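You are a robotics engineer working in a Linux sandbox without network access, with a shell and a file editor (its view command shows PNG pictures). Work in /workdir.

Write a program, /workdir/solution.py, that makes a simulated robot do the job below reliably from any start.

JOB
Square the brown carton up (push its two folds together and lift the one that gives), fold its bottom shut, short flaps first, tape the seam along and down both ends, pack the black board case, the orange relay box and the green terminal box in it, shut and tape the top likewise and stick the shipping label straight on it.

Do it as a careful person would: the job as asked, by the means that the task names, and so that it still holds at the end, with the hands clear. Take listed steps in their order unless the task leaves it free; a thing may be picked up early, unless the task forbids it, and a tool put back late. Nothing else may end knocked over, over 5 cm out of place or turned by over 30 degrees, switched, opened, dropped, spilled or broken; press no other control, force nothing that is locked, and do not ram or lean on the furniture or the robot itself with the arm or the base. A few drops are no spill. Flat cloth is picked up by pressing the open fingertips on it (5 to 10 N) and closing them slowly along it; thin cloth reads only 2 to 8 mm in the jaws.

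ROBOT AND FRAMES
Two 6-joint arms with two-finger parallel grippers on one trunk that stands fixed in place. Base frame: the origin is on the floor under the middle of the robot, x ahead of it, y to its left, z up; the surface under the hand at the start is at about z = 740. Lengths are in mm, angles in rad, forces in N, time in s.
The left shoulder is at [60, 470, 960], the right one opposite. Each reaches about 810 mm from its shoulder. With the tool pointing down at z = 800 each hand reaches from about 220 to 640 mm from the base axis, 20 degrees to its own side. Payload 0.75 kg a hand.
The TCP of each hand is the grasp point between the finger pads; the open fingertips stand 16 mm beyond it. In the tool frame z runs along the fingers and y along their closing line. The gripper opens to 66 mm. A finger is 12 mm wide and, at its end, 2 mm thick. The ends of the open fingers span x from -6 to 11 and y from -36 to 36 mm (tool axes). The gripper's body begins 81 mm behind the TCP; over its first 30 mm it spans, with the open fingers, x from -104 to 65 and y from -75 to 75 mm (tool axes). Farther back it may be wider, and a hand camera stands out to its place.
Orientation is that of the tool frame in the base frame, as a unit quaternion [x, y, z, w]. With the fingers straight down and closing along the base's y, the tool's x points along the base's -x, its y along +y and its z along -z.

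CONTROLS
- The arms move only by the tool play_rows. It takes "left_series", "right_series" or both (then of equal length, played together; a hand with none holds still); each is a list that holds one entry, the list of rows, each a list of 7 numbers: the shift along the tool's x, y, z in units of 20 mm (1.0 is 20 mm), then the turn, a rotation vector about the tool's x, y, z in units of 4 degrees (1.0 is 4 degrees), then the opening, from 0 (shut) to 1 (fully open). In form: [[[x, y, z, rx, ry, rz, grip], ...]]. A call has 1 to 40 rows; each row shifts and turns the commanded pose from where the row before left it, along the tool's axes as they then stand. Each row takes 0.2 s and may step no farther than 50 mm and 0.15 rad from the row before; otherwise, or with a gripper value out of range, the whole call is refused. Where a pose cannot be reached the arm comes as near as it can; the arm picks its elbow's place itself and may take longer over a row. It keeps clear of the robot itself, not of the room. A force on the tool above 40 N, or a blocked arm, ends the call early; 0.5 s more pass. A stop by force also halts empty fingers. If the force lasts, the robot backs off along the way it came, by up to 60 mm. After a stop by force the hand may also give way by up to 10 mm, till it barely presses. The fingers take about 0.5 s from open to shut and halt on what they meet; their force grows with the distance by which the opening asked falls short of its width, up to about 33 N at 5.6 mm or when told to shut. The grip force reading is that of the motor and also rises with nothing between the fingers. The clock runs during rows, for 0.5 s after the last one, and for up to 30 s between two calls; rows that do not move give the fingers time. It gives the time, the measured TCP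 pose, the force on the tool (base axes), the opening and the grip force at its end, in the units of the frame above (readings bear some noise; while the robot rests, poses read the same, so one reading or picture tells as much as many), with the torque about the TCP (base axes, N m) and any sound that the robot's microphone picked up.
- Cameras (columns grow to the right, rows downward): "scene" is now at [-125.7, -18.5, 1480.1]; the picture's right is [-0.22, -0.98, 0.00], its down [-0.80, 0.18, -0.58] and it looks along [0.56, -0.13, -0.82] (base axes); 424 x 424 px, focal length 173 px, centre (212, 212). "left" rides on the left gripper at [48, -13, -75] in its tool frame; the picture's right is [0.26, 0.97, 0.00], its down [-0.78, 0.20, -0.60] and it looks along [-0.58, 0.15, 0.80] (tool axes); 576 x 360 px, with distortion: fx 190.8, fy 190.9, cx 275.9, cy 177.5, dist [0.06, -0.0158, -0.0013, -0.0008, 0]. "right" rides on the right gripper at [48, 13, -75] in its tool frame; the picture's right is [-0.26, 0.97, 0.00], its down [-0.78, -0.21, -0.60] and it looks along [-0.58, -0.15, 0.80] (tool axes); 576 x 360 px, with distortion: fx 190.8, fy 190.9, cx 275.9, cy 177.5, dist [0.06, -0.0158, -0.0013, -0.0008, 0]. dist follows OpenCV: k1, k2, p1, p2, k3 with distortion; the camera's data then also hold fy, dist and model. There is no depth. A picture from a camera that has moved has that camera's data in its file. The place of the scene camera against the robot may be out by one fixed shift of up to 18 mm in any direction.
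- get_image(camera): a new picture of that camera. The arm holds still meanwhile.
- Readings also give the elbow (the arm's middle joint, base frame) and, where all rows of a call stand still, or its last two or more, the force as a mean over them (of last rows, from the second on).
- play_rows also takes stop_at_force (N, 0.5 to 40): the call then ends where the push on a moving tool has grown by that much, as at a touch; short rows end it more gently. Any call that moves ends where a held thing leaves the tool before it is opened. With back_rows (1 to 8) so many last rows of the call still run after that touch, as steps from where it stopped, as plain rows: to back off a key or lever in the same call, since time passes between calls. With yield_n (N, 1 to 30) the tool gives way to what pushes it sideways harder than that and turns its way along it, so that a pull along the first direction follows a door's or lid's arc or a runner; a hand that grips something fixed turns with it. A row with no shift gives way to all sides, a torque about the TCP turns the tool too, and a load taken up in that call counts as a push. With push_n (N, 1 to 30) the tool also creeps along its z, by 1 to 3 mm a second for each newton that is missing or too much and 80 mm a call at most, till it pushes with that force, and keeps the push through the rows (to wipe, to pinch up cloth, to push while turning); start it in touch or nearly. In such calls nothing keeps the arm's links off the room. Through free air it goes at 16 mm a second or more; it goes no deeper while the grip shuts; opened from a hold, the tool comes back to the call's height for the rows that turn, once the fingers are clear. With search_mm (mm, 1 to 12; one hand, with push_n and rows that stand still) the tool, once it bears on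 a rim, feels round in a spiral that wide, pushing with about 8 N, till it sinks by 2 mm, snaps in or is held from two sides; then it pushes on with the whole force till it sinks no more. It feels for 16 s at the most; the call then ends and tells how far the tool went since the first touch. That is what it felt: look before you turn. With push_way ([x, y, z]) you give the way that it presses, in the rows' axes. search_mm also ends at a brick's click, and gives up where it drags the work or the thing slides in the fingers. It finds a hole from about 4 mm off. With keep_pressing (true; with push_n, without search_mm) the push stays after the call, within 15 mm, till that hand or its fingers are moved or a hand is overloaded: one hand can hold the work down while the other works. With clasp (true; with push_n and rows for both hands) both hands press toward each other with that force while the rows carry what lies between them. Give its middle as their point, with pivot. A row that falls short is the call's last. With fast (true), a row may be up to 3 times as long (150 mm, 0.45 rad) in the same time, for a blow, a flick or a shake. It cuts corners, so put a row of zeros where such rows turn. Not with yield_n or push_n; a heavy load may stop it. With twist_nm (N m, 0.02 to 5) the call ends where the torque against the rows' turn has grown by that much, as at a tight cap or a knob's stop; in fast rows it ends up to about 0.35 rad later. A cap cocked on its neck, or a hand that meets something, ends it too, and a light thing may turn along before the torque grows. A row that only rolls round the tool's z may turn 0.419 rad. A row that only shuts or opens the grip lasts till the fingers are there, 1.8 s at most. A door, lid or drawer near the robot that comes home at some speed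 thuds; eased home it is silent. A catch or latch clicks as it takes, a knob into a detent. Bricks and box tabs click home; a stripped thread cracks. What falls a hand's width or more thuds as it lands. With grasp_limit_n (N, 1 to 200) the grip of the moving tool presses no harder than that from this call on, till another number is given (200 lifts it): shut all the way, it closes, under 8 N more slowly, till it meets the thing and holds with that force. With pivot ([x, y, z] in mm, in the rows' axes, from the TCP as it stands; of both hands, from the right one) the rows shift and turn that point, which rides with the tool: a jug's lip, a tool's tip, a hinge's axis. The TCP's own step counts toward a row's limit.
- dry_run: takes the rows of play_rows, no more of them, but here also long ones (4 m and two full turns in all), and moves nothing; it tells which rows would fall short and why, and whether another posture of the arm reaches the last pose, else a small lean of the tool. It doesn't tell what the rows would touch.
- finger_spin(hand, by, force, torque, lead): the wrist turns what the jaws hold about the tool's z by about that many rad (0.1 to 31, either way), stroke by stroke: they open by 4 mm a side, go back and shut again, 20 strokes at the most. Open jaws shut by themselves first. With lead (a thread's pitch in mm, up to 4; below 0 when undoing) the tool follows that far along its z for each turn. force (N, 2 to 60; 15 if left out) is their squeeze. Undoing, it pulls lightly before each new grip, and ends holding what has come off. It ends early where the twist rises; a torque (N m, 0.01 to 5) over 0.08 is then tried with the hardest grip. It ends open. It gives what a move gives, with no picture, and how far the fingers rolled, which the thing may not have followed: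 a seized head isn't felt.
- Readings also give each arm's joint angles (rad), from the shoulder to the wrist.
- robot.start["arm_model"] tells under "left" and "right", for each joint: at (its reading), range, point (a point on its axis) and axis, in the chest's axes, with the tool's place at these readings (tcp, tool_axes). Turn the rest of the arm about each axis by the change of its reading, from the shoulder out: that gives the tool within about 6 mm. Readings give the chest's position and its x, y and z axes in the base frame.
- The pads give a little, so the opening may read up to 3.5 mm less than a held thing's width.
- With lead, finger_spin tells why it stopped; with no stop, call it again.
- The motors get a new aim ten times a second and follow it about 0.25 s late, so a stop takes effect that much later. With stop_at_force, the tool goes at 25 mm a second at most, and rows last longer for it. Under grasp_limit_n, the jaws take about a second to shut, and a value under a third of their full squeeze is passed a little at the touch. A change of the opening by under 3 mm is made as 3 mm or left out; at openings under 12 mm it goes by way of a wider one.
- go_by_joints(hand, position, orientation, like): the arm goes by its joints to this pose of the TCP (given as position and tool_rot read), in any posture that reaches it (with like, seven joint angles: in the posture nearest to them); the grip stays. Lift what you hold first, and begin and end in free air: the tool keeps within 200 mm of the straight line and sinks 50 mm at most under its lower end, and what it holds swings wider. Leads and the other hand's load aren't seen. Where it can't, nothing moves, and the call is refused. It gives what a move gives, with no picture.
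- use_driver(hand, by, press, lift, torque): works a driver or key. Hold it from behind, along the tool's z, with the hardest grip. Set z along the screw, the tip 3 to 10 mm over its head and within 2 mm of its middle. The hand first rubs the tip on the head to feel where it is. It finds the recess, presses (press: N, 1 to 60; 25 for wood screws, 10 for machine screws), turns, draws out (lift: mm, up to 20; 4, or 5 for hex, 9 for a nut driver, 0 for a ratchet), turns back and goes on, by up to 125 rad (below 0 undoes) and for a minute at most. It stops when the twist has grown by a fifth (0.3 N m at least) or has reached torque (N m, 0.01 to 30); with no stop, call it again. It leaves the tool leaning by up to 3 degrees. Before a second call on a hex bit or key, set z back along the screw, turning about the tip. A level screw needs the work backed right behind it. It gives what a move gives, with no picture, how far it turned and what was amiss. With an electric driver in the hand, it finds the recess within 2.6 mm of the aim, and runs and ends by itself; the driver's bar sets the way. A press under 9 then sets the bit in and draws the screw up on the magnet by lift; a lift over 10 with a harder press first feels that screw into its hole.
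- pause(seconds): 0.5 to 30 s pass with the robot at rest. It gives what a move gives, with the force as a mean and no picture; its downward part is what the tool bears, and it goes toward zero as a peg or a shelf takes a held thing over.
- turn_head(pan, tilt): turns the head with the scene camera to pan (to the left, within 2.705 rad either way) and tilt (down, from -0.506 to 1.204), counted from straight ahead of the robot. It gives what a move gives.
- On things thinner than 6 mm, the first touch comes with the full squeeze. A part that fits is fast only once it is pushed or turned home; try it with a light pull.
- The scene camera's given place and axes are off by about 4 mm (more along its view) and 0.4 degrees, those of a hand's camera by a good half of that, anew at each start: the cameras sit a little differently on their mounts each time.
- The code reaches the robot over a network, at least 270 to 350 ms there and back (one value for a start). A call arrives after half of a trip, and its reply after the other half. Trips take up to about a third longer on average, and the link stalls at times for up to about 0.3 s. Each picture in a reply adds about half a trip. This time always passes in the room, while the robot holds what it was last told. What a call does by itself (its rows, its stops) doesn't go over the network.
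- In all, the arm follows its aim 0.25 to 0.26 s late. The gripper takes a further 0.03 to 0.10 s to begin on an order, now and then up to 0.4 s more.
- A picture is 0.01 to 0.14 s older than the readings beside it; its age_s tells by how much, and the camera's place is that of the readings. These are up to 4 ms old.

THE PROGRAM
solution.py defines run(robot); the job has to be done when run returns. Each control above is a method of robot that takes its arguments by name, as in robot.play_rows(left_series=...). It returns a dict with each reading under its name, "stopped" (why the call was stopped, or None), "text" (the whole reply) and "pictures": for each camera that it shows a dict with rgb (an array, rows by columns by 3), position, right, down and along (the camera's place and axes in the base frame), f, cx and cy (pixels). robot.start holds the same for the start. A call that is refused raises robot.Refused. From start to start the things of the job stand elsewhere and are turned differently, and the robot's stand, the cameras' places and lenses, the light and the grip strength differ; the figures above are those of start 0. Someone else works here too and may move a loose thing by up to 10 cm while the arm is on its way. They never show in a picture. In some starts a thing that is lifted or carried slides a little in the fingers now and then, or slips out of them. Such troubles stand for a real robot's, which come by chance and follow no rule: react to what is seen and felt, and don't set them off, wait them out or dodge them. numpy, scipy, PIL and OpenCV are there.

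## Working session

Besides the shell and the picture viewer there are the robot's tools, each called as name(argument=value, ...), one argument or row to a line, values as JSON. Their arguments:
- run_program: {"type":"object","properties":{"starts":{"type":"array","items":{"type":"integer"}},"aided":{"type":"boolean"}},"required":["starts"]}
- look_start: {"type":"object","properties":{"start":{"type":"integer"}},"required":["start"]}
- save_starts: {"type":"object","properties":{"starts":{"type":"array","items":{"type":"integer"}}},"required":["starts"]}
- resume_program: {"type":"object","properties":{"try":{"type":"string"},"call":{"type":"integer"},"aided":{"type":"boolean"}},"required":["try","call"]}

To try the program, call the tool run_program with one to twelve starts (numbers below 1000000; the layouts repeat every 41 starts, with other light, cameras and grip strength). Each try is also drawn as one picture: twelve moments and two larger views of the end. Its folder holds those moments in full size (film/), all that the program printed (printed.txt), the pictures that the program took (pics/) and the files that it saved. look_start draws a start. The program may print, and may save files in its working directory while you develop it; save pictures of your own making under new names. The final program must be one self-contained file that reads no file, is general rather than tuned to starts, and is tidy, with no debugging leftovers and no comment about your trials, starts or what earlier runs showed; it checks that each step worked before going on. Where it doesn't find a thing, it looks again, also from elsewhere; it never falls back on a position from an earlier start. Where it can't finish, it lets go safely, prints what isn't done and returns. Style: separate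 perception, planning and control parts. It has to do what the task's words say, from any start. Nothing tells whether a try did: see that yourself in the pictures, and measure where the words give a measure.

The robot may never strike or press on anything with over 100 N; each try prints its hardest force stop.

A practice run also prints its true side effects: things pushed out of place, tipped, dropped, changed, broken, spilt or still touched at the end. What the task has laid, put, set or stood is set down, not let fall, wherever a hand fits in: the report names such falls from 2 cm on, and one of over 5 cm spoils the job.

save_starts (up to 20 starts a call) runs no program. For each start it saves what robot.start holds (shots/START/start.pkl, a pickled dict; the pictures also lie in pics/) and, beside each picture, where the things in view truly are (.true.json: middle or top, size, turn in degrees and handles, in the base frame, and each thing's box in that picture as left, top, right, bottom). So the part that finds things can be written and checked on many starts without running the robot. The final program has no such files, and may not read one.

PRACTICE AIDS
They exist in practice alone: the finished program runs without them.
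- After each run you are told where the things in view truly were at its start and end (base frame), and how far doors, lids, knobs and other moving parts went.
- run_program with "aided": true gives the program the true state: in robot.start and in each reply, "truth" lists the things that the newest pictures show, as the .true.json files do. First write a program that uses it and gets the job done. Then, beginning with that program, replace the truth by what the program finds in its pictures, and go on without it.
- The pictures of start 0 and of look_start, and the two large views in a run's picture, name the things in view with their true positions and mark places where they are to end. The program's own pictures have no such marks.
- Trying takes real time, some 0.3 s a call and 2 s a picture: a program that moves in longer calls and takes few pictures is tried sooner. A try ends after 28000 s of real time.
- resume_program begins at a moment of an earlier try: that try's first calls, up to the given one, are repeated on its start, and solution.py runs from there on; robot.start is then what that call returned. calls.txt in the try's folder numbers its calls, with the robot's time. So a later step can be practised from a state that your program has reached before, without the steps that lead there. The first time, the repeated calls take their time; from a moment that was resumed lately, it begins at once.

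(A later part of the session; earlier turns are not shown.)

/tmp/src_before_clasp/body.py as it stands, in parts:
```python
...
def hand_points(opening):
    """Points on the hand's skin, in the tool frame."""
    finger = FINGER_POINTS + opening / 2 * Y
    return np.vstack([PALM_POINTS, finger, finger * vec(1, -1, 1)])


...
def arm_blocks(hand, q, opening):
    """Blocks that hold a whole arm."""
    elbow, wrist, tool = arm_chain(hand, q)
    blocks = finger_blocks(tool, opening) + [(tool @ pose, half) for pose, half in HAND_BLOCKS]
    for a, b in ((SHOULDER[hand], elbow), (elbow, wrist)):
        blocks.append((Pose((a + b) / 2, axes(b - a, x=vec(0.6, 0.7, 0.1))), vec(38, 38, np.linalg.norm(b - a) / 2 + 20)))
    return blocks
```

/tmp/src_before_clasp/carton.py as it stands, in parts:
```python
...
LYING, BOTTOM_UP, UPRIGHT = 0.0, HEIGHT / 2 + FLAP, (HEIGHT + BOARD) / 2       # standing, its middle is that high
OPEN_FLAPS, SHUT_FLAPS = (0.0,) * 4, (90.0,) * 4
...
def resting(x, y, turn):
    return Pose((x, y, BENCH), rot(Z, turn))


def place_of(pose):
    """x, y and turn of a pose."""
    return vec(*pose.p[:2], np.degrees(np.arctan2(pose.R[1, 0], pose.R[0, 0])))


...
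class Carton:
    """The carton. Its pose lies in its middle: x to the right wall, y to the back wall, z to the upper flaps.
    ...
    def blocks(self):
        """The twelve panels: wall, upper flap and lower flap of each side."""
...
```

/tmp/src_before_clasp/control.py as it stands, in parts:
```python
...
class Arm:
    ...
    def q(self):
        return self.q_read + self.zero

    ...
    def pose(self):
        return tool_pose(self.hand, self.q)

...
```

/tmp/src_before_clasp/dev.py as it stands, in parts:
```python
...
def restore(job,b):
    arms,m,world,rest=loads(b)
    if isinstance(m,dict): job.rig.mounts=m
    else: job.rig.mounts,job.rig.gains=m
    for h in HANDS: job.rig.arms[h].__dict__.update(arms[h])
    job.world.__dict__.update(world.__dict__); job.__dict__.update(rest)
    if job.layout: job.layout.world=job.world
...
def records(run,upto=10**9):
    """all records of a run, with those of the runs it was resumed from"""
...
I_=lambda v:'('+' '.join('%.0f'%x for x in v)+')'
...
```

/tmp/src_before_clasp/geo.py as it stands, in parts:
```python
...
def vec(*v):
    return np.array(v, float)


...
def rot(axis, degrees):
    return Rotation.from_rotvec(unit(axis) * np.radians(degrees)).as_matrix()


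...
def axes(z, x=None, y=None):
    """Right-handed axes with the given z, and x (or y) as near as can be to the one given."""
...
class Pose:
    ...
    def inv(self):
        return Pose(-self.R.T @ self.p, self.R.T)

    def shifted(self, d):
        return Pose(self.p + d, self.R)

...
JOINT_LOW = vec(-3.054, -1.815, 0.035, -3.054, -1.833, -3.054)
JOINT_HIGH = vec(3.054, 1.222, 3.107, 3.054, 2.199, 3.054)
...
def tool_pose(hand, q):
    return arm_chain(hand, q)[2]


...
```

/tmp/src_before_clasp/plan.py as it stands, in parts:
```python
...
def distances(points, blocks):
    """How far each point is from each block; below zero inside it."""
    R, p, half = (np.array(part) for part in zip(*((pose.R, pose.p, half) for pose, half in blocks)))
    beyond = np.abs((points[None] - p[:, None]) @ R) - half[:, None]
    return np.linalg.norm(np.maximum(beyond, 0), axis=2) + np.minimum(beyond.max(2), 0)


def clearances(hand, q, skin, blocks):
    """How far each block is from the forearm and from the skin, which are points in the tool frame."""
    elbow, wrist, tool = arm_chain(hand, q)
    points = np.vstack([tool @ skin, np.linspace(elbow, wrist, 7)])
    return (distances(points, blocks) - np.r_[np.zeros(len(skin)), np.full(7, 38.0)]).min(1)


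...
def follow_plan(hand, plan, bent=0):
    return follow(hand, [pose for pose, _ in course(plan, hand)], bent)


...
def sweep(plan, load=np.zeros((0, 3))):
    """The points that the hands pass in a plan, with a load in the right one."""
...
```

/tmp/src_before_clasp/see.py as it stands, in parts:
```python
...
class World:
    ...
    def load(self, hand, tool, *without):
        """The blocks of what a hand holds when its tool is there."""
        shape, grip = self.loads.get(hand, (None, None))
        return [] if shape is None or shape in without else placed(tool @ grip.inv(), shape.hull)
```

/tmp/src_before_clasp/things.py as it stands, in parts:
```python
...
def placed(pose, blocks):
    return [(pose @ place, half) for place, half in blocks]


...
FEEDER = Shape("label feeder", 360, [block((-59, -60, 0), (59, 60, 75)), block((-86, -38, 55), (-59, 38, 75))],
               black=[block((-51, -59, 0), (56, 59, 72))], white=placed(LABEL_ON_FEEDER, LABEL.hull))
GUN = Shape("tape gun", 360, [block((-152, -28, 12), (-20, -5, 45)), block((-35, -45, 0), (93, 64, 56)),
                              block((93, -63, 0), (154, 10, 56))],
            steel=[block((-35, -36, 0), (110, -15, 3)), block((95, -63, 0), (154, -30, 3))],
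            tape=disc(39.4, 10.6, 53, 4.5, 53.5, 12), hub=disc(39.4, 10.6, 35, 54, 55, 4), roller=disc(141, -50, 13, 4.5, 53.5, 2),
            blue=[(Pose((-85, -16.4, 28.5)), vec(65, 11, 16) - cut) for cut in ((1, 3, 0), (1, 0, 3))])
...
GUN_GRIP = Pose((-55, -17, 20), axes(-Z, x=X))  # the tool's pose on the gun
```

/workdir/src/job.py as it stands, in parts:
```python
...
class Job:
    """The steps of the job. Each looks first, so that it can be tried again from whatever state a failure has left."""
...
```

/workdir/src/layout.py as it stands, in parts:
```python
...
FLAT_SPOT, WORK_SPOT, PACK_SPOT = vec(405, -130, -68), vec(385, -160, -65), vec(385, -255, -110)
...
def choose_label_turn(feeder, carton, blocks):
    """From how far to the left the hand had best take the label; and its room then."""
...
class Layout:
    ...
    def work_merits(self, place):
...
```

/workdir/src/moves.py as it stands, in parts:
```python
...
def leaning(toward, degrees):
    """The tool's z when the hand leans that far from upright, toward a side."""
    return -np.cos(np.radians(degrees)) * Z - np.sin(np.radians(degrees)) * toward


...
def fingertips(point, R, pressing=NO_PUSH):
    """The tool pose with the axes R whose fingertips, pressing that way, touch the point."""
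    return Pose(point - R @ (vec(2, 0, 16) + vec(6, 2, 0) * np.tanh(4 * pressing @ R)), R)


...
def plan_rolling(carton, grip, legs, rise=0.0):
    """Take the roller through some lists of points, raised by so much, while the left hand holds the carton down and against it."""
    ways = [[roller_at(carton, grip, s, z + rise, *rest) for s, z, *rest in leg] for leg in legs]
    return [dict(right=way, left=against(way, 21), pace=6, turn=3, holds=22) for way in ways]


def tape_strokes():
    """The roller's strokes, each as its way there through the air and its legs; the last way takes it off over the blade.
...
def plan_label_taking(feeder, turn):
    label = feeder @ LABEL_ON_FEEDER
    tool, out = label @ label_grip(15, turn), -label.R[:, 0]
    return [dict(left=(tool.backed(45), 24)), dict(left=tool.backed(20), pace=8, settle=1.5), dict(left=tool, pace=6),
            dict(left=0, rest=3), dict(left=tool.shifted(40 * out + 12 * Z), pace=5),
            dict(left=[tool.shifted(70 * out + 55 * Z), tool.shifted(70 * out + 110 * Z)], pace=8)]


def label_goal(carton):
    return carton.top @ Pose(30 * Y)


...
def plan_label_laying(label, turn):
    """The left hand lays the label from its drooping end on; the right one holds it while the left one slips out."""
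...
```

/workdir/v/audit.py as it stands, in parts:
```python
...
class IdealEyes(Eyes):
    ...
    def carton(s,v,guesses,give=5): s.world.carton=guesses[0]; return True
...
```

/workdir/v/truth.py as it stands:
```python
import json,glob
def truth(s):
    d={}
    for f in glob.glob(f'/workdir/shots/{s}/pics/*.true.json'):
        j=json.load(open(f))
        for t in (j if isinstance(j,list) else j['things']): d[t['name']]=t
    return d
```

```bash
cd /workdir && cat v/audit.py | head -120; grep -n "def ease_of" -A14 src/plan.py; grep -n "def follow_plan" -A22 src/plan.py;  grep -n "def follow(" -A22 src/plan.py; grep -n "def choose(" -A22 src/*.py; grep -n "def joint_room" -A8 src/*.py
```

```text
import sys; sys.path.insert(0,'/workdir/v')
import lib; from lib import *
import traceback
NAMES={'label feeder':FEEDER,'blue tape gun':GUN,**{n:b[0] for n,b in BOXES.items()}}
_Rig=Rig
class IdealRig(Rig):
    def __init__(s,robot): _Rig.__init__(s,robot); s.rows=0; s.worst={}; s.step=''
    def note(s,k,v):
        k=(s.step,k); s.worst[k]=min(s.worst.get(k,1e9),v)
    def play(s,paths,rest=0):
        s.heard="rip"
        for h,path in paths.items():
            a=s.arms[h]; s.rows+=(len(path)+rest+5)/len(paths); o=s.arms['left' if h=='right' else 'right']
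            for q,op,push in path[::-3]:
                s.note('ease '+h,ease(q)*100)
                skin=np.vstack([hand_points(max(op,a.gap))]+[points_on([i]) for i in s.world.load(h,Pose())])
                for shape,pose in s.world.places.items():
                    if tool_pose(h,q).gap(pose)[0]<500 and shape is not s.target: s.note(shape.name.split()[0]+' '+h,clearances(h,q,skin,placed(pose,shape.hull)).min()+5)
                if s.world.map: s.note('leaflet '+h,clearances(h,q,skin,[s.world.map.leaflet]).min()+5)
                s.note('stand '+h,clearances(h,q,skin,FURNITURE[1:]).min())
                if abs(push).max()>3: s.note('q3 '+h,np.degrees(q[2])-45)
            a.goal=a.q_read=q=path[-1][0]; a.opening=path[-1][1]; a.push=path[-1][2]
            if a.opening>0 or not getattr(a,'held',0): a.gap=a.opening; a.held=0
    def move(s,holds=None,**k):
        if holds: a=s.arms['right' if k.get('right') is not None else 'left']; a.held=a.gap=holds
        _Rig.move(s,holds=holds,**k)
    def jump(s,h,q): a=s.arms[h]; a.goal=a.q_read=q; a.exact=True; s.rows+=10
    def look(s,c): s.rows+=3
class IdealEyes(Eyes):
    def views(s,*a): return []
    def flat_carton(s,v): s.world.carton=Carton(s.flat); return True
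    def calibrate(s,v): pass
    def bench(s):
        S=s.S; hid=s.world.blocks()
        for h in HANDS: hid+=arm_blocks(h,np.delete(np.array(S[h+'_joint angles']),2),66)
        v=View(S["pictures"]["scene"]); v.hidden=hid; s.world.map=BenchMap(v,points_on(s.world.blocks(Carton)))
    def carton(s,v,guesses,give=5): s.world.carton=guesses[0]; return True
    def thing(s,v,shape,*a):
        if shape not in s.world.places: s.world.places[shape]=s.true[shape]
        return True
    def closely(s,shape,h): s.rig.target=shape; return True
    def gun_grip(s): return GUN_GRIP
    def share(s,cam,pts,paint,*a):
        if paint=="lit tape": return 1.*(s.world.carton.stance==BOTTOM_UP)
        if paint=="print" and cam=="scene": s.lab=getattr(s,"lab",-1)+1; return s.lab
        return 1
LAY=pickle.load(open('/workdir/v/layouts.pkl','rb'))
Rig,Eyes=IdealRig,IdealEyes
def layout_of(n):
    flat,P=LAY[n][:2]; return None,{sh:resting(*P[sh.name]) for sh in NAMES.values()},flat
def plot(job,cloud=None):
    W=job.world; im=np.full((600,1300,3),255,np.uint8); px=lambda p:np.c_[400-p[:,1],780-p[:,0]].astype(np.int32)
    def poly(b,c):
        for pose,half in b: cv2.polylines(im,[cv2.convexHull(px(pose@(CORNERS*half)))],True,c,1)
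    if job.layout:
        for p in job.layout.taken if cloud is None else cloud:
            if p[2]<830: cv2.circle(im,tuple(map(int,px(p[None])[0])),2,(255,0,0) if p[2]<785 else (255,190,190),-1)
    poly(W.blocks(),(0,0,0)); poly([W.map.leaflet],(0,0,255)); cv2.polylines(im,[px(vec(W.map.near,W.map.left,0)+np.array([(600,0,0),(0,0,0),(0,-1400,0.)]))],False,(0,160,0),2)
    return cv2.resize(im,None,fx=.5,fy=.5,interpolation=cv2.INTER_AREA)
def audit(n,verbose=False,skip_cal=True):
    S=start(n); T,true,flat=layout_of(n)
    for shape in NAMES.values():
        if shape not in true: print(n,'missing',shape.name); true[shape]=resting(600,300,0) if shape is not GUN else resting(470,-600,0)
    lib.Rig,lib.Eyes=IdealRig,IdealEyes; lib.print=lambda *a:None
    job=Job(types.SimpleNamespace(start=S)); rig=job.rig; rig.world=job.world; rig.target=None; e=job.eyes; e.S,e.T,e.true,e.flat=S,T,true,flat
    ev=[]; t0=time.time()
    def spy(o,name,f):
        g=getattr(o,name)
        def w(*a,**k): r=g(*a,**k); ev.append(f(r,*a)); return r
        setattr(o,name,w)
    I=lambda v:'(%s)'%' '.join('%.0f'%x for x in v)
    spy(job,'set_box_down',lambda r,h,b,g:'%s:%s%s'%(b.name[0],h[0].upper(),I(place_of(g))))
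    spy(job,'grasp_gun',lambda r,p:'G'+I(place_of(job.world.places[GUN]))+(str(job.gun_roll) if len(r)==6 else 's'))
    spy(job.hands,'park',lambda *a:setattr(rig,'target',None) or '')
    for name,step in job.steps():
        rig.step=name.split()[0]+name[-3:]; t1=time.time()
        try:
            if skip_cal and name.startswith('find the carton'): job.hands.park(*HANDS); e.flat_carton(None)
            else:
                if 'label' in name: rig.target=FEEDER
                step()
        except Trouble as tr:
            ev.append('FAIL %s: %s'%(name,tr))
            if verbose: traceback.print_exc()
            break
        if name.startswith('find the other'):
            L=job.layout; ev.append(' '.join(k+I(getattr(L,k)) for k,d in (('flat',FLAT_SPOT),('work',WORK_SPOT),('pack',PACK_SPOT)) if (getattr(L,k)!=d).any()))
            spy(L,'choose_nudge',lambda r,b:(setattr(rig,'target',b),'N%s:%s%s'%(b.name[0],list(r[0][0])[0][0],I(place_of(r[1]))))[1]); spy(L,'choose_drag',lambda r,f:'D'+''.join(h[0] for h in HANDS if h in r[0][0]))
        if verbose: print(name,'%.1f s cpu'%(time.time()-t1),rig.rows/5)
    print(n,I(flat),'%.0fs cpu%.0f'%(rig.rows/5,time.time()-t0),*[x for x,_ in itertools.groupby(x for x in ev if x)],'|',*['%s/%s=%.0f'%(*k,v) for k,v in rig.worst.items() if v<(3 if not verbose else 15) and k[1]!="stand right"],flush=True)
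    return job
if __name__=='__main__':
    ims=[plot(audit(int(n),len(sys.argv)==2)) for n in sys.argv[1:]]
    if len(ims)<9: tile(ims,min(2,len(ims)))
217:def ease_of(plan):
218-    return min(follow_plan(hand, plan)[1] for hand in HANDS if course(plan, hand))
219-
220-
221-def sweep(plan, load=np.zeros((0, 3))):
222-    """The points that the hands pass in a plan, with a load in the right one."""
223-    cloud = []
224-    for hand in HANDS:
225-        way = course(plan, hand)
226-        for (a, _), (b, opening) in zip(way[:1] + way, way):
227-            skin = np.vstack([hand_points(opening)] + [load] * (hand == "right"))
228-            cloud += [pose @ skin for pose in between(a, b, 30, 12)]
229-    return np.vstack(cloud)
213:def follow_plan(hand, plan, bent=0):
214-    return follow(hand, [pose for pose, _ in course(plan, hand)], bent)
215-
216-
217-def ease_of(plan):
218-    return min(follow_plan(hand, plan)[1] for hand in HANDS if course(plan, hand))
219-
220-
221-def sweep(plan, load=np.zeros((0, 3))):
222-    """The points that the hands pass in a plan, with a load in the right one."""
223-    cloud = []
224-    for hand in HANDS:
225-        way = course(plan, hand)
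226-        for (a, _), (b, opening) in zip(way[:1] + way, way):
227-            skin = np.vstack([hand_points(opening)] + [load] * (hand == "right"))
228-            cloud += [pose @ skin for pose in between(a, b, 30, 12)]
229-    return np.vstack(cloud)
68:def follow(hand, poses, bent=0):
69-    """Joint angles along a list of poses, and their least ease.
70-
71-    The wrist is bent as the sign of bent says if that is possible, else the usual way if that will do."""
72-    fine = [pose for a, b in zip(poses, poses[1:]) for pose in between(a, b, 40, 8)]
73-
74-    def path(wrist):
75-        qs = [posture(hand, poses[0], wrist)]
76-        for pose in fine:
77-            if ease(qs[-1]) > 0:
78-                qs.append(solve_arm(hand, pose, qs[-1]))
79-        return qs
80-
81-    usual, other = ((qs, min(map(ease, qs))) for qs in map(path, WRISTS))
82-    kept = usual if bent > 0 else other
83-    if bent and kept[1] > 0.05:
84-        return kept
85-    return other if usual[1] < min(0.15, other[1] - 0.02) else usual
86-
87-
88-def hub(q):
89-    """A posture high above the bench, with the wrist bent a little the same way as in q."""
90-    return vec(-0.1, -0.4, 1.9, 0, 0.4 * np.sign(q[4]), 0)
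src/plan.py:12:def choose(options, merit, enough):
src/plan.py-13-    """The first option whose merit is enough, else the one with the most; and that merit.
src/plan.py-14-
src/plan.py-15-    The merit may yield several terms, of which the least counts."""
src/plan.py-16-    best, most = None, -np.inf
src/plan.py-17-    for option in options:
src/plan.py-18-        terms, least = merit(option), np.inf
src/plan.py-19-        for term in terms if isinstance(terms, types.GeneratorType) else [terms]:
src/plan.py-20-            least = min(least, term)
src/plan.py-21-            if least <= most:
src/plan.py-22-                break
src/plan.py-23-        else:
src/plan.py-24-            best, most = option, least
src/plan.py-25-        if most >= enough:
src/plan.py-26-            break
src/plan.py-27-    return best, most
src/plan.py-28-
src/plan.py-29-
src/plan.py-30-def distances(points, blocks):
src/plan.py-31-    """How far each point is from each block; below zero inside it."""
src/plan.py-32-    R, p, half = (np.array(part) for part in zip(*((pose.R, pose.p, half) for pose, half in blocks)))
src/plan.py-33-    beyond = np.abs((points[None] - p[:, None]) @ R) - half[:, None]
src/plan.py-34-    return np.linalg.norm(np.maximum(beyond, 0), axis=2) + np.minimum(beyond.max(2), 0)
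src/geo.py:147:def joint_room(q):
src/geo.py-148-    """How far (rad) the nearest joint is from its end, or the elbow from being stretched."""
src/geo.py-149-    if q is None:
src/geo.py-150-        return -1.0
src/geo.py-151-    return min((q - JOINT_LOW).min(), (JOINT_HIGH - q).min(), q[2] - 0.3)
```

```bash
cd /workdir && grep -n "def ease(" -A8 src/*.py; grep -n "JOINT_LOW\b.*=" src/*.py; cat > v/t1.py <<'E'
import sys; sys.path.insert(0,'/workdir/v')
from lib import *
def st(carton,spot,heading,lean):
    R = axes(leaning(carton.pose.R @ rot(Z, heading) @ -X, lean), x=-Z)
    tool = fingertips(carton.top @ vec(*spot, 0), R, -Z)
    return [dict(left=(tool.shifted(30 * Z), 0)), dict(left=tool, pace=6)]
for place in ((385,-160,-65),(405,-180,-65),(425,-170,-65),(425,-190,-65)):
  for stance in (BOTTOM_UP,UPRIGHT):
    c=Carton(vec(*place),stance,90,SHUT_FLAPS); o=[]
    for spot,h,l in (((-75,58),-40,60),((-45,54),-40,60),((-45,54),-30,60),((-45,54),-30,45),((-45,54),-20,45),((-45,54),-30,66),((-75,54),-30,45)):
        p,e=follow_plan('left',st(c,spot,h,l))
        o.append('%3.0f/%3.0f'%(100*e,np.degrees(min(q[2] for q in p)) if e>0 else 0))
    print(place,stance,'  '.join(o))
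# clearance of the left hand and arm to the gun and the right hand along the strokes
c=Carton(vec(385,-160,-65),BOTTOM_UP,90,SHUT_FLAPS)
S=tape_strokes()[3:]
plan=plan_rolling(c,GUN_GRIP,[leg for way,legs in S for leg in [way]+legs if leg])
path,_=follow_plan('right',plan)
for spot,h,l in (((-75,58),-40,60),((-45,54),-40,60),((-45,54),-30,60),((-45,54),-30,45),((-45,54),-20,45),((-45,54),-30,66),((-75,54),-30,45),((-45,58),-30,45)):
    p,e=follow_plan('left',st(c,spot,h,l))
    if e<=0: print(spot,h,l,'no'); continue
    g=[clearances('left',p[-1],hand_points(0),placed(tool_pose('right',q)@GUN_GRIP.inv(),GUN.hull)).min() for q in path]
    r=[clearances('left',p[-1],hand_points(0),arm_blocks('right',q,22)).min() for q in path]
    print(spot,h,l,'gun %.0f at %d/%d  right %.0f at %d'%(min(g),np.argmin(g),len(g),min(r),np.argmin(r)), np.degrees(p[-1]).round())
E
python3 v/t1.py
```

```text
src/plan.py:60:def ease(q):
src/plan.py-61-    """How far (rad) a posture is from the joints' ends, from a straight wrist and from meeting the robot's body."""
src/plan.py-62-    if q is None:
src/plan.py-63-        return -1.0
src/plan.py-64-    wrist = _ry(q[1]) @ vec(ELBOW_OFFSET + FOREARM * np.sin(q[2]), 0, UPPER_ARM + FOREARM * np.cos(q[2]))
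src/plan.py-65-    return min(joint_room(q), abs(q[4]) - 0.1, (np.hypot(wrist[0], max(0, wrist[2] - 60)) - 135) / 200)
src/plan.py-66-
src/plan.py-67-
src/plan.py-68-def follow(hand, poses, bent=0):
src/geo.py:78:JOINT_LOW = vec(-3.054, -1.815, 0.035, -3.054, -1.833, -3.054)
(385, -160, -65) 124.0  45/ 64   34/ 52   45/ 64   39/ 47   47/ 56   44/ 68   52/ 62
(385, -160, -65) 49.6  32/ 67   22/ 56   32/ 67   30/ 55   37/ 63   31/ 70   42/ 68
(405, -180, -65) 124.0  33/ 51   17/ 31   33/ 50    8/ 22   33/ 40   33/ 56   39/ 48
(405, -180, -65) 49.6  22/ 55    7/ 38   21/ 55   15/ 37   25/ 49   21/ 58   31/ 55
(425, -170, -65) 124.0  29/ 46    4/ 20   29/ 46  -100/  0   29/ 35   30/ 52   36/ 44
(425, -170, -65) 49.6  18/ 50    1/ 31   18/ 51   11/ 31   22/ 45   18/ 54   28/ 52
(425, -190, -65) 124.0  21/ 36  -100/  0   21/ 36  -100/  0  -100/  0   23/ 44   26/ 32
(425, -190, -65) 49.6  11/ 42  -100/  0   11/ 42  -100/  0   13/ 34   11/ 47   20/ 43
(-75, 58) -40 60 gun 17 at 17/41  right 58 at 10 [ 43.  44.  66.  67.  57. -96.]
(-45, 54) -40 60 gun 13 at 14/41  right 56 at 9 [ 44.  51.  54.  63.  58. -89.]
(-45, 54) -30 60 gun -5 at 14/41  right 49 at 10 [ 46.  44.  66.  67.  45. -89.]
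(-45, 54) -30 45 gun -16 at 14/41  right 26 at 9 [ 49.  48.  51.  39.  54. -62.]
(-45, 54) -20 45 gun -25 at 39/41  right 18 at 9 [ 51.  43.  59.  35.  43. -53.]
(-45, 54) -30 66 gun -1 at 14/41  right 56 at 18 [  45.   45.   70.   79.   45. -101.]
(-75, 54) -30 45 gun -16 at 14/41  right 26 at 10 [ 48.  40.  65.  43.  50. -68.]
(-45, 58) -30 45 gun -12 at 14/41  right 28 at 9 [ 48.  48.  51.  39.  54. -62.]
```

```bash
cd /workdir && cat > v/t2.py <<'E'
import sys; sys.path.insert(0,'/workdir/v')
from lib import *
def job_at(run,step):
    for r in records(run):
        if r[0]=='start': s0=r[2]
        if r[0]=='step' and r[2]==step:
            job=Job(types.SimpleNamespace(start=s0)); restore(job,r[3]); return job
if __name__=='__main__':
    job=job_at('076_start25',2); L=job.layout
    print(place_of(job.world.places[FEEDER]))
    for p in ((385,-160,-65),(385,-190,-65),(385,-190,-59),(385,-190,-71),(405,-190,-65),(415,-190,-65),(425,-190,-65),(385,-220,-65),(385,-250,-65),(365,-190,-65)):
        print(p,np.array(list(L.work_merits(vec(*p)))).round(), choose_label_turn(job.world.places[FEEDER],Carton(vec(*p),UPRIGHT,90,SHUT_FLAPS),Carton(vec(*p),UPRIGHT,90,SHUT_FLAPS).blocks()))
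    for p in ((385,-190,-65),(425,-190,-65),(430,-199,-70),(385,-230,-65)):
        c=Carton(vec(*p),UPRIGHT,90,SHUT_FLAPS)
        for turn in (-15,0,20,35,50):
            t=plan_label_taking(job.world.places[FEEDER],turn); path,room=follow_plan('left',t+plan_label_laying(label_goal(c),turn))
            print(p,turn,'%.2f'%room,np.degrees(path[0]).round(),np.degrees(path[-1]).round() if path[-1] is not None else None,'%.0f %.0f'%(clearances("left", path[0], hand_points(24), c.blocks()).min(), distances(sweep(t), c.blocks()).min()))
E
python3 v/t2.py
```

```text
[625.9 -16.1  17. ]
(385, -160, -65) [23. 58. 26. 23. 27. 14. 21. 54. 40. 50. -1.] (35, np.float64(-1.4534621092140048))
(385, -190, -65) [23. 72. 38. 27. 23. 18. 17. 48. 40. 58. -1.] (35, np.float64(-1.0983454345652943))
(385, -190, -59) [16. 60. 20. 27. 28. 19. 22. 40. 24. 68. -1.] (35, np.float64(-1.0983454345652923))
(385, -190, -71) [30. 61. 34. 27. 16. 20. 11. 36. 64. 49. -1.] (35, np.float64(-1.35587783543267))
(405, -190, -65) [43. 76. 45. 26. 20. 20. 14. 43. 54. 40. -1.] (35, np.float64(-1.0983454345652983))
(415, -190, -65) [53. 78. 48. 22. 18. 21. 12. 40. 63. 31. -1.] (35, np.float64(-1.0983454345653003))
(425, -190, -65) [63. 79. 51. 18. 15. 21. 10. 36. 72. 23. -1.] (35, np.float64(-1.0388921799147726))
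(385, -220, -65) [23. 79. 43. 13. 18. 20. 12. 37. 40. 71. -1.] (35, np.float64(-1.0388921799147701))
(385, -250, -65) [ 23.  67.  46. -45. -45.   7.   5.  24.  40.  92.  -6.] (20, np.float64(-6.062145931860119))
(365, -190, -65) [ 3. 66. 31. 25. 26. 17. 20. 52. 24. 77. -1.] (35, np.float64(-1.0983454345652903))AttributeError: 'NoneType' object has no attribute 'degrees'

The above exception was the direct cause of the following exception:

Traceback (most recent call last):
  File "/workdir/v/t2.py", line 17, in <module>
    print(p,turn,'%.2f'%room,np.degrees(path[0]).round(),np.degrees(path[-1]).round() if path[-1] is not None else None,'%.0f %.0f'%(clearances("left", path[0], hand_points(24), c.blocks()).min(), distances(sweep(t), c.blocks()).min()))
                             ~~~~~~~~~~^^^^^^^^^
TypeError: loop of ufunc does not support argument 0 of type NoneType which has no callable degrees method
```

```bash
cd /workdir && cat > v/t3.py <<'E'
import sys; sys.path.insert(0,'/workdir/v')
from lib import *
from t2 import job_at
job=job_at('076_start25',2); F=job.world.places[FEEDER]
D=lambda q:None if q is None else np.degrees(q).round()
print(np.degrees(JOINT_LOW),np.degrees(JOINT_HIGH))
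for p in ((385,-190,-65),(430,-199,-70),(385,-230,-65)):
    c=Carton(vec(*p),UPRIGHT,90,SHUT_FLAPS)
    for turn in (-15,0,10,20,35,50):
        t=plan_label_taking(F,turn); path,room=follow_plan('left',t+plan_label_laying(label_goal(c),turn)); pt,rt=follow_plan('left',t); pl,rl=follow_plan('left',plan_label_laying(label_goal(c),turn))
        print(p,turn,'all %.2f take %.2f lay %.2f'%(room,rt,rl),D(pt[0]),D(pl[0]),D(pl[-1]),'%.0f %.0f'%(clearances("left", pt[0], hand_points(24), c.blocks()).min() if pt[0] is not None else -99, distances(sweep(t), c.blocks()).min()))
LAY=pickle.load(open('/workdir/v/layouts.pkl','rb'))
o=[]
for n in sorted(LAY):
    f=resting(*LAY[n][1][FEEDER.name]); c=Carton(WORK_SPOT,UPRIGHT,90,SHUT_FLAPS); t,m=choose_label_turn(f,c,c.blocks())
    o.append('%d:%s t%d m%.0f'%(n,I_(place_of(f)),t,m))
print('  '.join(o))
E
python3 v/t3.py
```

```text
[-175. -104.    2. -175. -105. -175.] [175.  70. 178. 175. 126. 175.]
(385, -190, -65) -15 all -1.00 take -1.00 lay 0.28 None [  66.   45.   78. -136.   24.   49.] [  67.   31.  103. -140.   26.   53.] -99 -2
(385, -190, -65) 0 all -1.00 take -1.00 lay 0.18 None [ 60.  44.  80. -15. -19. -77.] [ 59.  30. 104. -15. -21. -78.] -99 -2
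(385, -190, -65) 10 all -0.12 take -0.12 lay 0.30 [ 65.  77.  30. -80.  69.  16.] [ 56.  45.  77. 130.  25. 135.] [ 54.  31. 102. 131.  27. 131.] -1 -2
(385, -190, -65) 20 all -0.03 take -0.03 lay 0.31 [ 63.  64.  58. -94.  57.  34.] [ 52.  48.  72. 110.  35. 153.] [ 50.  34.  98. 111.  37. 147.] -1 -2
(385, -190, -65) 35 all 0.12 take 0.12 lay 0.16 [  59.   56.   78. -121.   47.   59.] [ 48.  57.  56. -88. -52. -10.] [ 45.  40.  87. -86. -53. -19.] -1 -1
(385, -190, -65) 50 all -0.22 take 0.18 lay -1.00 [  52.   53.   88. -154.   44.   86.] None None 25 -1
(430, -199, -70) -15 all -1.00 take -1.00 lay 0.11 None [  60.   50.   68. -157.   14.   65.] [  58.   35.   95. -166.   18.   72.] -99 -2
(430, -199, -70) 0 all -1.00 take -1.00 lay 0.19 None [ 54.  51.  66. 125.  19. 140.] [ 51.  35.  93. 128.  22. 132.] -99 -2
(430, -199, -70) 10 all -0.12 take -0.12 lay 0.15 [ 65.  77.  30. -80.  69.  16.] [ 51.  54.  60. 102.  29. 161.] [ 47.  38.  88. 106.  32. 152.] -2 -2
(430, -199, -70) 20 all -0.03 take -0.03 lay 0.12 [ 63.  64.  58. -94.  57.  34.] [ 47.  60.  49. -91. -42.  -6.] [ 44.  42.  81. -87. -44. -18.] -1 -2
(430, -199, -70) 35 all -0.35 take 0.12 lay -1.00 [  59.   56.   78. -121.   47.   59.] None None 6 -1
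(430, -199, -70) 50 all -0.33 take 0.18 lay -1.00 [  52.   53.   88. -154.   44.   86.] None None 52 16
(385, -230, -65) -15 all -1.00 take -1.00 lay 0.24 None [  68.   52.   64. -119.   21.   32.] [  69.   36.   93. -128.   24.   42.] -99 -2
(385, -230, -65) 0 all -1.00 take -1.00 lay 0.06 None [ 62.  50.  67. 167.  12. 102.] [ 62.  34.  95. 169.  17.  99.] -99 -2
(385, -230, -65) 10 all -0.12 take -0.12 lay 0.21 [ 65.  77.  30. -80.  69.  16.] [ 58.  51.  65. 122.  20. 145.] [ 57.  36.  93. 129.  23. 135.] -1 -1
(385, -230, -65) 20 all -0.03 take -0.03 lay 0.20 [ 63.  64.  58. -94.  57.  34.] [ 55.  55.  58. -79. -31. -16.] [ 53.  38.  89. -72. -33. -27.] -1 -2
(385, -230, -65) 35 all 0.01 take 0.12 lay 0.01 [  59.   56.   78. -121.   47.   59.] [ 50.  66.  37. -95. -49.   2.] [ 48.  45.  77. -88. -51. -13.] 15 -1
(385, -230, -65) 50 all -0.19 take 0.18 lay -1.00 [  52.   53.   88. -154.   44.   86.] None None 61 25
0:(674 88 12) t35 m40  1:(531 122 -16) t0 m52  2:(637 164 14) t0 m25  3:(489 15 16) t35 m12  4:(536 81 -10) t0 m52  5:(620 202 -4) t0 m52  6:(586 99 -9) t0 m50  7:(607 175 -4) t0 m52  8:(603 3 3) t35 m0  9:(525 81 -12) t0 m52  10:(561 110 0) t0 m37  11:(588 183 21) t20 m66  12:(566 50 14) t35 m17  13:(634 30 11) t0 m-1  14:(587 83 -16) t0 m52  15:(540 126 31) t35 m28  16:(583 61 -8) t20 m62  17:(561 110 0) t0 m37  18:(615 101 -34) t0 m52  19:(556 120 28) t35 m29  20:(548 133 7) t0 m38  21:(591 235 17) t0 m52  22:(592 59 -9) t20 m61  23:(598 120 -10) t0 m52  24:(611 160 0) t0 m52  25:(627 -13 17) t35 m-1  26:(561 110 0) t0 m37  27:(571 -39 -8) t35 m17  28:(597 68 -7) t20 m63  29:(640 200 0) t0 m52  30:(552 152 0) t0 m52  31:(577 100 -39) t0 m52  32:(670 198 -15) t0 m52  33:(560 213 0) t0 m52  34:(631 95 -5) t0 m33  35:(573 8 -17) t20 m52  36:(611 60 0) t35 m48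  37:(611 110 0) t0 m30  38:(638 39 18) t35 m-1  39:(549 86 2) t20 m63
```

```bash
cd /workdir && ./lg 76_8 340 385 2>/dev/null | grep -v "auto pic" | grep -v "^#[0-9]* scene$" | cut -c1-170 | grep "F(\|^\*\|^@\|carton\|^!" | head -24; ./lg 76_0 292 340 2>/dev/null | grep -v "auto pic" | grep -v "^#[0-9]* scene$" | cut -c1-170 | grep "F(\|^\*\|^@\|carton\|^!" | head -24
```

```text
@5 tape its bottom (#343, 825 s, cpu 50)
*344 carton bu (286 -140 -100) a91 (49 88 51 88) f0.66 f0.40 f0.66 s0.42 f0.67 s0.30 f0.33 s0.42 f0.67 2s
*351 carton bu (286 -140 -100) a91 (50 88 55 88) err(-4 1 3 -1) a89 f0.67 s0.43 f0.67
#358 L(308 -18 888) e(-1 1 -1)1 F(-3 16 1) R(268 -262 889) e(1 -0 0)0 F(-8 -12 1)
#359 L(306 -18 902) e(-4 1 -1)1 F(1 7 -7) R(263 -262 902) e(-3 -0 -1)1 F(-0 -6 -8) |carton (212 -128 871) y-100 t87
#360 L(332 -66 902) e(-2 2 -2)1 F(-10 19 -1) R(437 -287 903) e(-3 4 -0)1 F(-6 -8 -1) |carton (318 -210 870) y-65 t87
#361 L(333 -67 890) e(-2 1 0)1 F(-3 7 7) R(439 -288 893) e(-0 3 3)1 F(6 -8 7) |carton (318 -212 864) y-64 t90
*367 carton bu (388 -181 -64) a89 (50 88 55 88) f0.82 f0.05
*373 carton bu (388 -181 -64) a89 (50 88 55 88) err(0 -2 0 -0) a89 f0.80
#375 L(360 -123 930) e(-2 4 -25)3 F(2 -4 6)
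#379 L(362 -128 930) e(-0 -0 -0)0 F(-4 5 27) |carton (321 -217 864) y-64 t90
*380 share scene lit card 1.0
*381 thing tape(452 -655 -8) s0.91 f0.89
*382 thing tape(452 -655 -8) s0.91 f0.90
@5 tape its bottom (#302, 718 s, cpu 35)
*303 carton bu (380 -157 -81) a84 (49 88 48 88) f0.72 f0.37 f0.72
*310 carton bu (377 -155 -84) a85 (50 88 48 88) err(-0 1 3 2) a88 f0.87
#317 L(366 -33 886) e(-3 -1 -2)1 F(-5 14 2) R(392 -278 890) e(2 -0 1)1 F(-3 -10 1)
#318 L(362 -34 898) e(-7 -2 -5)1 F(-0 9 -8) R(389 -278 903) e(-0 -1 -1)0 F(2 -8 -7) |carton (297 -162 872) y-84 t88
#319 L(371 -59 900) e(-6 -3 -3)1 F(-9 16 1) R(475 -281 903) e(-1 1 -0)1 F(-6 -9 -0) |carton (350 -202 873) y-66 t88
#320 L(372 -60 889) e(-6 -3 -1)1 F(-3 5 6) R(477 -281 891) e(0 1 2)0 F(2 -10 4) |carton (351 -203 864) y-65 t90
*326 carton bu (423 -173 -65) a87 (50 88 48 88) f0.84 f0.40
*332 carton bu (424 -173 -65) a87 (51 88 48 88) err(2 1 0 -0) a88 f0.80
#334 L(397 -119 931) e(-3 2 -25)3 F(4 -6 8)
#338 L(399 -123 930) e(-1 -2 -1)0 F(-0 2 28) |carton (355 -208 864) y-65 t90
*339 share scene lit card 1.0
*340 thing tape(506 -654 -19) s0.88 f0.89
```

```bash
cd /workdir && ./lg 76_16 108 185 2>/dev/null | grep -v "auto pic" | grep -v "^#[0-9]* scene$" | cut -c1-200 | grep "F(\|^\*\|^@\|carton\|^!" | head -60
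```

```text
*114 carton ly (401 -149 -70) a2 (0 -0 -0 -0) err(2 -3 -1 -0) a2 f0.99
#119 L(357 -26 752) e(-3 1 -2)1 F(-6 11 12) R(485 -386 770) e(-2 -0 -1)1 F(-3 -1 10)
#121 L(362 -33 753) e(-0 1 -1)0 F(-6 8 6) R(484 -374 779) e(1 -0 1)0
#122 L(359 -35 753) e(-3 -1 -1)1 F(-8 18 2) R(483 -372 779) e(-0 2 1)1 F(7 -17 -4)
#123 L(358 -36 752) e(-5 -2 -1)1 F(-7 18 4) R(482 -371 795) e(-1 2 1)1 F(9 -15 -4) Lw=9
#124 L(357 -36 752) e(-5 -2 -2)1 F(-6 13 2) R(481 -368 813) e(-1 2 1)1 F(11 -12 -4) Lw=16
!#125 L(362 -41 754) e(-4 2 0)1 F(-0 2 1) R(481 -367 846) e(1 -2 -2)0 F(-5 -2 2) |carton (400 -153 748) y-70 t3 Lw=21 stopped in row 6 (left hand): the force on the tool passed its limit a
! at play:1845 < move:1868 < perform:2043 < push_folds:2354 < square_up:2338
! Trouble: a move ended early: stopped in row 6 (left hand): the force on the tool passed its limit at 40 N (the readings are from after the stop); the commanded pose is now the measured one
#129 R(492 -388 906) e(2 6 8)1 |carton (401 -154 742) y-70 t0 Lw=3
@2 square the carton up (#134, 325 s, cpu 30)
*135 carton ly (403 -157 -70) a3 (0 -0 -0 -0) f0.98 f0.98 f0.98 f0.51 f0.51 f0.98 f0.98 f0.36
*136 carton ly (403 -157 -70) a2 (0 -0 -0 -0) f0.98
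*137 thing tape(421 -584 15) s0.93 f0.91
*138 thing black(482 222 162) err(0 -2 0) s0.93 f0.38
*139 thing orange(361 130 151) err(3 -2 1) s0.87 f0.95
*140 thing green(455 105 107) err(0 -2 2) s0.88 f0.53
*143 carton ly (403 -157 -70) a2 (0 -0 0 -0) err(2 -3 -1 -0) a3 f0.99
#146 L(357 -33 752) e(-2 1 -2)0 F(-6 12 13) R(488 -394 770) e(-3 -1 -2)1 F(-7 -1 10)
#148 L(362 -39 753) e(-1 2 -1)0 F(-8 12 9) R(488 -382 780) e(1 -1 1)0
#149 L(359 -42 752) e(-4 -1 -2)1 F(-7 16 2) R(488 -378 782) e(1 3 2)1 F(9 -16 -5) |carton (398 -153 742) y-69 t0
#150 L(359 -43 752) e(-4 -1 -2)1 F(-6 16 2) R(486 -376 796) e(-0 3 2)1 F(14 -16 -3) Lw=9
#151 L(359 -43 751) e(-4 -1 -2)1 F(-8 15 3) R(486 -373 813) e(0 3 2)1 F(12 -12 -3) Lw=16
!#152 L(362 -50 754) e(-4 1 1)1 F(3 -4 0) R(485 -374 844) e(1 -2 -4)0 F(-4 -2 2) |carton (401 -161 748) y-69 t3 Lw=20 stopped in row 5 (left hand): the force on the tool passed its limit a
! at play:1845 < move:1868 < perform:2043 < push_folds:2354 < square_up:2338
! Trouble: a move ended early: stopped in row 5 (left hand): the force on the tool passed its limit at 40 N (the readings are from after the stop); the commanded pose is now the measured one
#156 R(497 -395 901) e(2 6 5)1 |carton (403 -163 742) y-69 t0 Lw=3
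@2 square the carton up (#161, 377 s, cpu 33)
*162 carton ly (404 -165 -69) a3 (0 -0 0 -0) f0.98 f0.98 f0.98 f0.51 f0.51 f0.98 f0.98 f0.37
*163 carton ly (404 -165 -69) a3 (0 -0 0 -0) f0.98
*164 thing tape(421 -584 15) s0.93 f0.92
*165 thing black(482 222 162) err(0 -2 0) s0.93 f0.38
*166 thing orange(361 130 151) err(3 -2 1) s0.87 f0.96
*167 thing green(456 104 105) err(1 -3 0) s0.88 f0.60
*173 carton ly (405 -166 -69) a3 (0 -0 0 -0) err(2 -3 -1 -0) a3 f0.98
#177 L(359 -41 752) e(-1 3 -2)0 F(-9 13 14) R(494 -401 770) e(-3 -0 -1)1 F(-8 -1 10)
#179 L(364 -48 753) e(1 4 -1)0 F(-9 13 9) R(492 -389 780) e(-0 -1 -0)0
#180 L(363 -50 753) e(0 1 -1)0 F(-11 22 5) R(492 -384 781) e(-1 4 1)1 F(7 -15 -4)
#181 L(363 -50 752) e(1 1 -2)0 F(-11 22 7) R(490 -384 795) e(-2 3 1)1 F(9 -15 -4) |carton (400 -161 742) y-68 t0 Lw=8
#182 L(362 -51 753) e(-1 0 -1)0 F(-6 13 4) R(489 -381 812) e(-2 3 0)1 F(12 -12 -2) Lw=16
#183 L(365 -59 754) e(-1 1 -0)0 F(-11 18 6) R(488 -375 848) e(-1 4 0)1 F(2 -6 -3) |carton (403 -170 742) y-68 t0 Lw=30
#184 L(372 -78 753) e(-1 1 -0)0 F(-8 16 4) R(475 -345 902) e(-2 2 -1)1 F(11 -2 -2) |carton (411 -190 742) y-68 t0 Lw=60
#185 L(376 -86 752) e(-1 2 -1)0 F(-9 17 5) R(454 -291 923) e(-1 -1 0)0 F(12 -2 3) |carton (415 -200 742) y-68 t0 Lw=88
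```

```bash
cd /workdir && ./lg 76_4 640 730 2>/dev/null | grep -v "auto pic" | grep -v "^#[0-9]* scene$" | cut -c1-200 | grep "^\*\|^@\|carton\|^!\|label" | tail -32; grep -n "^def course" -A14 src/plan.py; grep -n "^def waypoints" -A16 src/*.py
```

```text
*654 carton up (382 -177 -67) a90 (90 90 90 90) err(5 1 -0 0) a90 f0.99
*655 share scene tape 1.0
*658 share left tape 1.0
*663 share right tape 1.0
@13 put the tape gun back (#663, 1536 s, cpu 54)
*664 thing tape(444 -638 -8) err(3 -0 0) s0.91 f0.90
*667 closely tape(445 -638 -8) err(4 0 -0) f0.75
*676 thing tape(443 -584 14) s0.91 f0.89
@14 stick the label on (#676, 1565 s, cpu 56)
*678 carton up (382 -177 -67) a90 (90 90 90 90) f0.99
*679 share scene print 0.0
*680 thing label(541 84 -10) s0.88 f0.74
*686 thing label(542 84 -10) err(6 3 1) s0.89 f0.73
#690 L(458 95 822) e(0 -3 3)1 |label (511 86 819) y-100 t0
#691 L(419 103 832) e(1 -2 1)1 |label (472 94 824) y-101 t9
#692 L(388 108 929) e(-0 -3 1)0 |label (435 99 905) y-101 t30
*693 share left print 1.0
*694 carton up (382 -177 -67) a90 (90 90 90 90) err(5 1 -0 0) a90 f0.99
#697 L(389 -128 918) e(-1 -2 -1)0 R(453 -271 908) e(-0 -1 -0)0 |label (408 -176 893) y-158 t30
#698 L(389 -128 892) e(-1 -3 1)1 |label (408 -176 868) y-158 t30
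#699 L(387 -122 873) e(-1 -3 -1)0 |label (407 -174 857) y-158 t19
#700 L(387 -117 859) e(1 -2 -1)0 |label (407 -170 850) y-157 t6
#701 L(387 -116 853) e(1 -3 5)1 |label (407 -169 847) y-158 t0
#705 L(371 -86 856) e(-0 -4 -0)1 |label (407 -169 840) y-158 t0
#718 R(433 -222 866) e(1 -1 1)0 |carton (451 -155 790) y-69 t90 |label (411 -174 840) y-159 t0
#719 R(433 -220 867) e(1 0 2)0 |carton (455 -165 790) y-70 t90 |label (413 -183 840) y-160 t0
#720 R(433 -222 864) e(1 -1 -2)0 |carton (491 -250 790) y-75 t90 |label (449 -265 840) y-165 t0
*725 carton up (423 -269 -75) a90 (90 90 90 90) f0.28 s0.31 f0.82
*726 share scene print 0.79
@15 clear the hands (#726, 1698 s, cpu 58)
! The carton is packed, taped and labelled.
@end (#726, 1698 s, cpu 58)
205:def course(plan, hand):
206-    """The poses that a plan takes a hand through, each with its opening."""
207-    spelt = [(None, OPEN, None)]
208-    for stage in plan:
209-        spelt += waypoints(stage.get(hand), *spelt[-1])
210-    return [(pose, opening) for pose, opening, _ in spelt if pose is not None]
211-
212-
213-def follow_plan(hand, plan, bent=0):
214-    return follow(hand, [pose for pose, _ in course(plan, hand)], bent)
215-
216-
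217-def ease_of(plan):
218-    return min(follow_plan(hand, plan)[1] for hand in HANDS if course(plan, hand))
219-
src/plan.py:190:def waypoints(way, pose=None, opening=None, push=None):
src/plan.py-191-    """A hand's part of a stage, spelt out as (pose, opening, push); what a waypoint leaves out stays as it was."""
src/plan.py-192-    spelt = []
src/plan.py-193-    for point in [] if way is None else way if isinstance(way, list) else [way]:
src/plan.py-194-        for item in point if isinstance(point, tuple) else (point,):
src/plan.py-195-            if isinstance(item, Pose):
src/plan.py-196-                pose = item
src/plan.py-197-            elif np.ndim(item):
src/plan.py-198-                push = item
src/plan.py-199-            else:
src/plan.py-200-                opening = float(np.clip(item, 0, OPEN))
src/plan.py-201-        spelt.append((pose, opening, push))
src/plan.py-202-    return spelt
src/plan.py-203-
src/plan.py-204-
src/plan.py-205-def course(plan, hand):
src/plan.py-206-    """The poses that a plan takes a hand through, each with its opening."""
```

```bash
cd /workdir && ./lg 76_6 80 96 2>/dev/null | grep -v "auto pic" | cut -c1-220; ./lg 76_0 512 526 2>/dev/null | grep -v "auto pic" | cut -c1-200; ./lg 76_18 555 585 2>/dev/null | grep -v "auto pic" | grep "^\*\|^!\|^@\|orange" | cut -c1-200
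```

```text
08:41:26
== 076_start6
#80 scene
*80 thing black(417 177 167) err(-4 0 0) s0.92 f0.27
#81 scene
*81 thing orange(321 62 67) err(-0 0 2) s0.89 f0.68
#82 L(325 496 1267) e(1 -1 -0)0
#83 L(322 64 832) e(1 -0 1)0
#84 left
*84 closely orange(320 61 65) err(-1 -1 -0) f0.97
#85 L(321 63 832) e(1 -0 1)0
#86 L(321 62 794) e(0 -0 -0)0
#87 L(320 63 766) e(-0 0 0)1
#88 L(320 63 766) e(-0 0 0)0 g49.5
!#89 L(322 61 820) e(1 -2 4)0 F(-1 1 -0) |orange (326 63 757) y-116 t0 stopped in row 7 (left hand): the held thing left the tool; the comman
! Trouble: a move ended early: stopped in row 7 (left hand): the held thing left the tool; the commanded pose is now the measured one
#93 L(330 72 886) e(1 -3 8)1
#94 R(284 -493 1311) e(1 -0 -3)1
#95 L(320 502 1269) e(-4 5 1)1
#96 J L(314 497 1265) e(-10 0 -3)2
08:41:26
== 076_start0
#512 L(324 496 1267) e(-0 -1 -0)0
#513 scene
*513 thing black(395 -36 136) err(-2 1 1) s0.90 f0.35
#514 R(495 -273 974) e(3 1 9)1
#515 R(368 -9 832) e(2 -1 -0)1
#516 R(365 -8 832) e(-1 0 -1)1
#517 R(365 -7 834) e(-1 2 1)0
#518 R(366 -9 834) e(-0 -1 1)0
#519 right
*519 closely black(394 -37 135) err(-3 0 -0) f1.00
#520 R(367 -10 831) e(1 -2 -1)0
#521 R(367 -9 795) e(1 -1 -1)0 |black (442 -61 753) y-47 t0
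#522 R(366 -10 766) e(0 -1 -2)0
#523 R(365 -10 764) e(-1 -2 -4)0
! at move:1876 < perform:2043 < pick_box:2233 < pack:2534
! Trouble: the right fingers read 0 mm instead of 54 mm
#524 R(382 -26 818) e(0 -0 -1)0
#525 L(284 492 1310) e(0 0 -2)0
#526 R(324 -496 1268) e(-0 1 1)0
#555 L(331 -35 781) e(1 -2 4)1 g49.5 |orange (338 -35 773) y-24 t1
#556 L(330 -35 767) e(1 -2 2)1 g49.5 |orange (338 -35 760) y-24 t1
#557 L(330 -34 767) e(1 -2 2)1 |orange (338 -34 757) y-24 t0
*561 thing orange(335 -38 155) err(-3 -4 -1) s0.91 f0.79
#562 R(354 -46 834) e(-0 0 2)0 |orange (393 -50 757) y-24 t0
#563 R(354 -47 833) e(0 -0 0)0 |orange (407 -54 757) y-24 t0
*564 closely orange(335 -38 155) err(-72 16 -1) NO f0.20
*565 thing orange(335 -38 155) err(-72 16 -1) NO s0.35 s0.42 s0.36 s-0.06 s0.00
*567 thing orange(404 -58 157) err(-3 -4 1) s0.90 f0.74
! at planner:2230 < <lambda>:2198 < aim:2192 < aim_at:2198 < pick_box:2233 < pack:2534
! Trouble: the orange relay box is out of the right hand's reach
@9 pack the orange relay box (#571, 1378 s, cpu 50)
*572 carton up (387 -254 -110) a92 (-37 0 2 2) f0.92
*573 thing orange(403 -57 156) err(-4 -3 0) s0.90 f0.76
*577 closely orange(406 -59 155) err(-1 -5 -1) f1.00
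#584 R(400 -55 813) e(1 0 -1)0 F(4 10 -8) g49.5 |orange (407 -54 806) y-24 t0
#585 R(328 -32 815) e(-0 -0 1)0 g49.5 |orange (335 -31 809) y-25 t0
```

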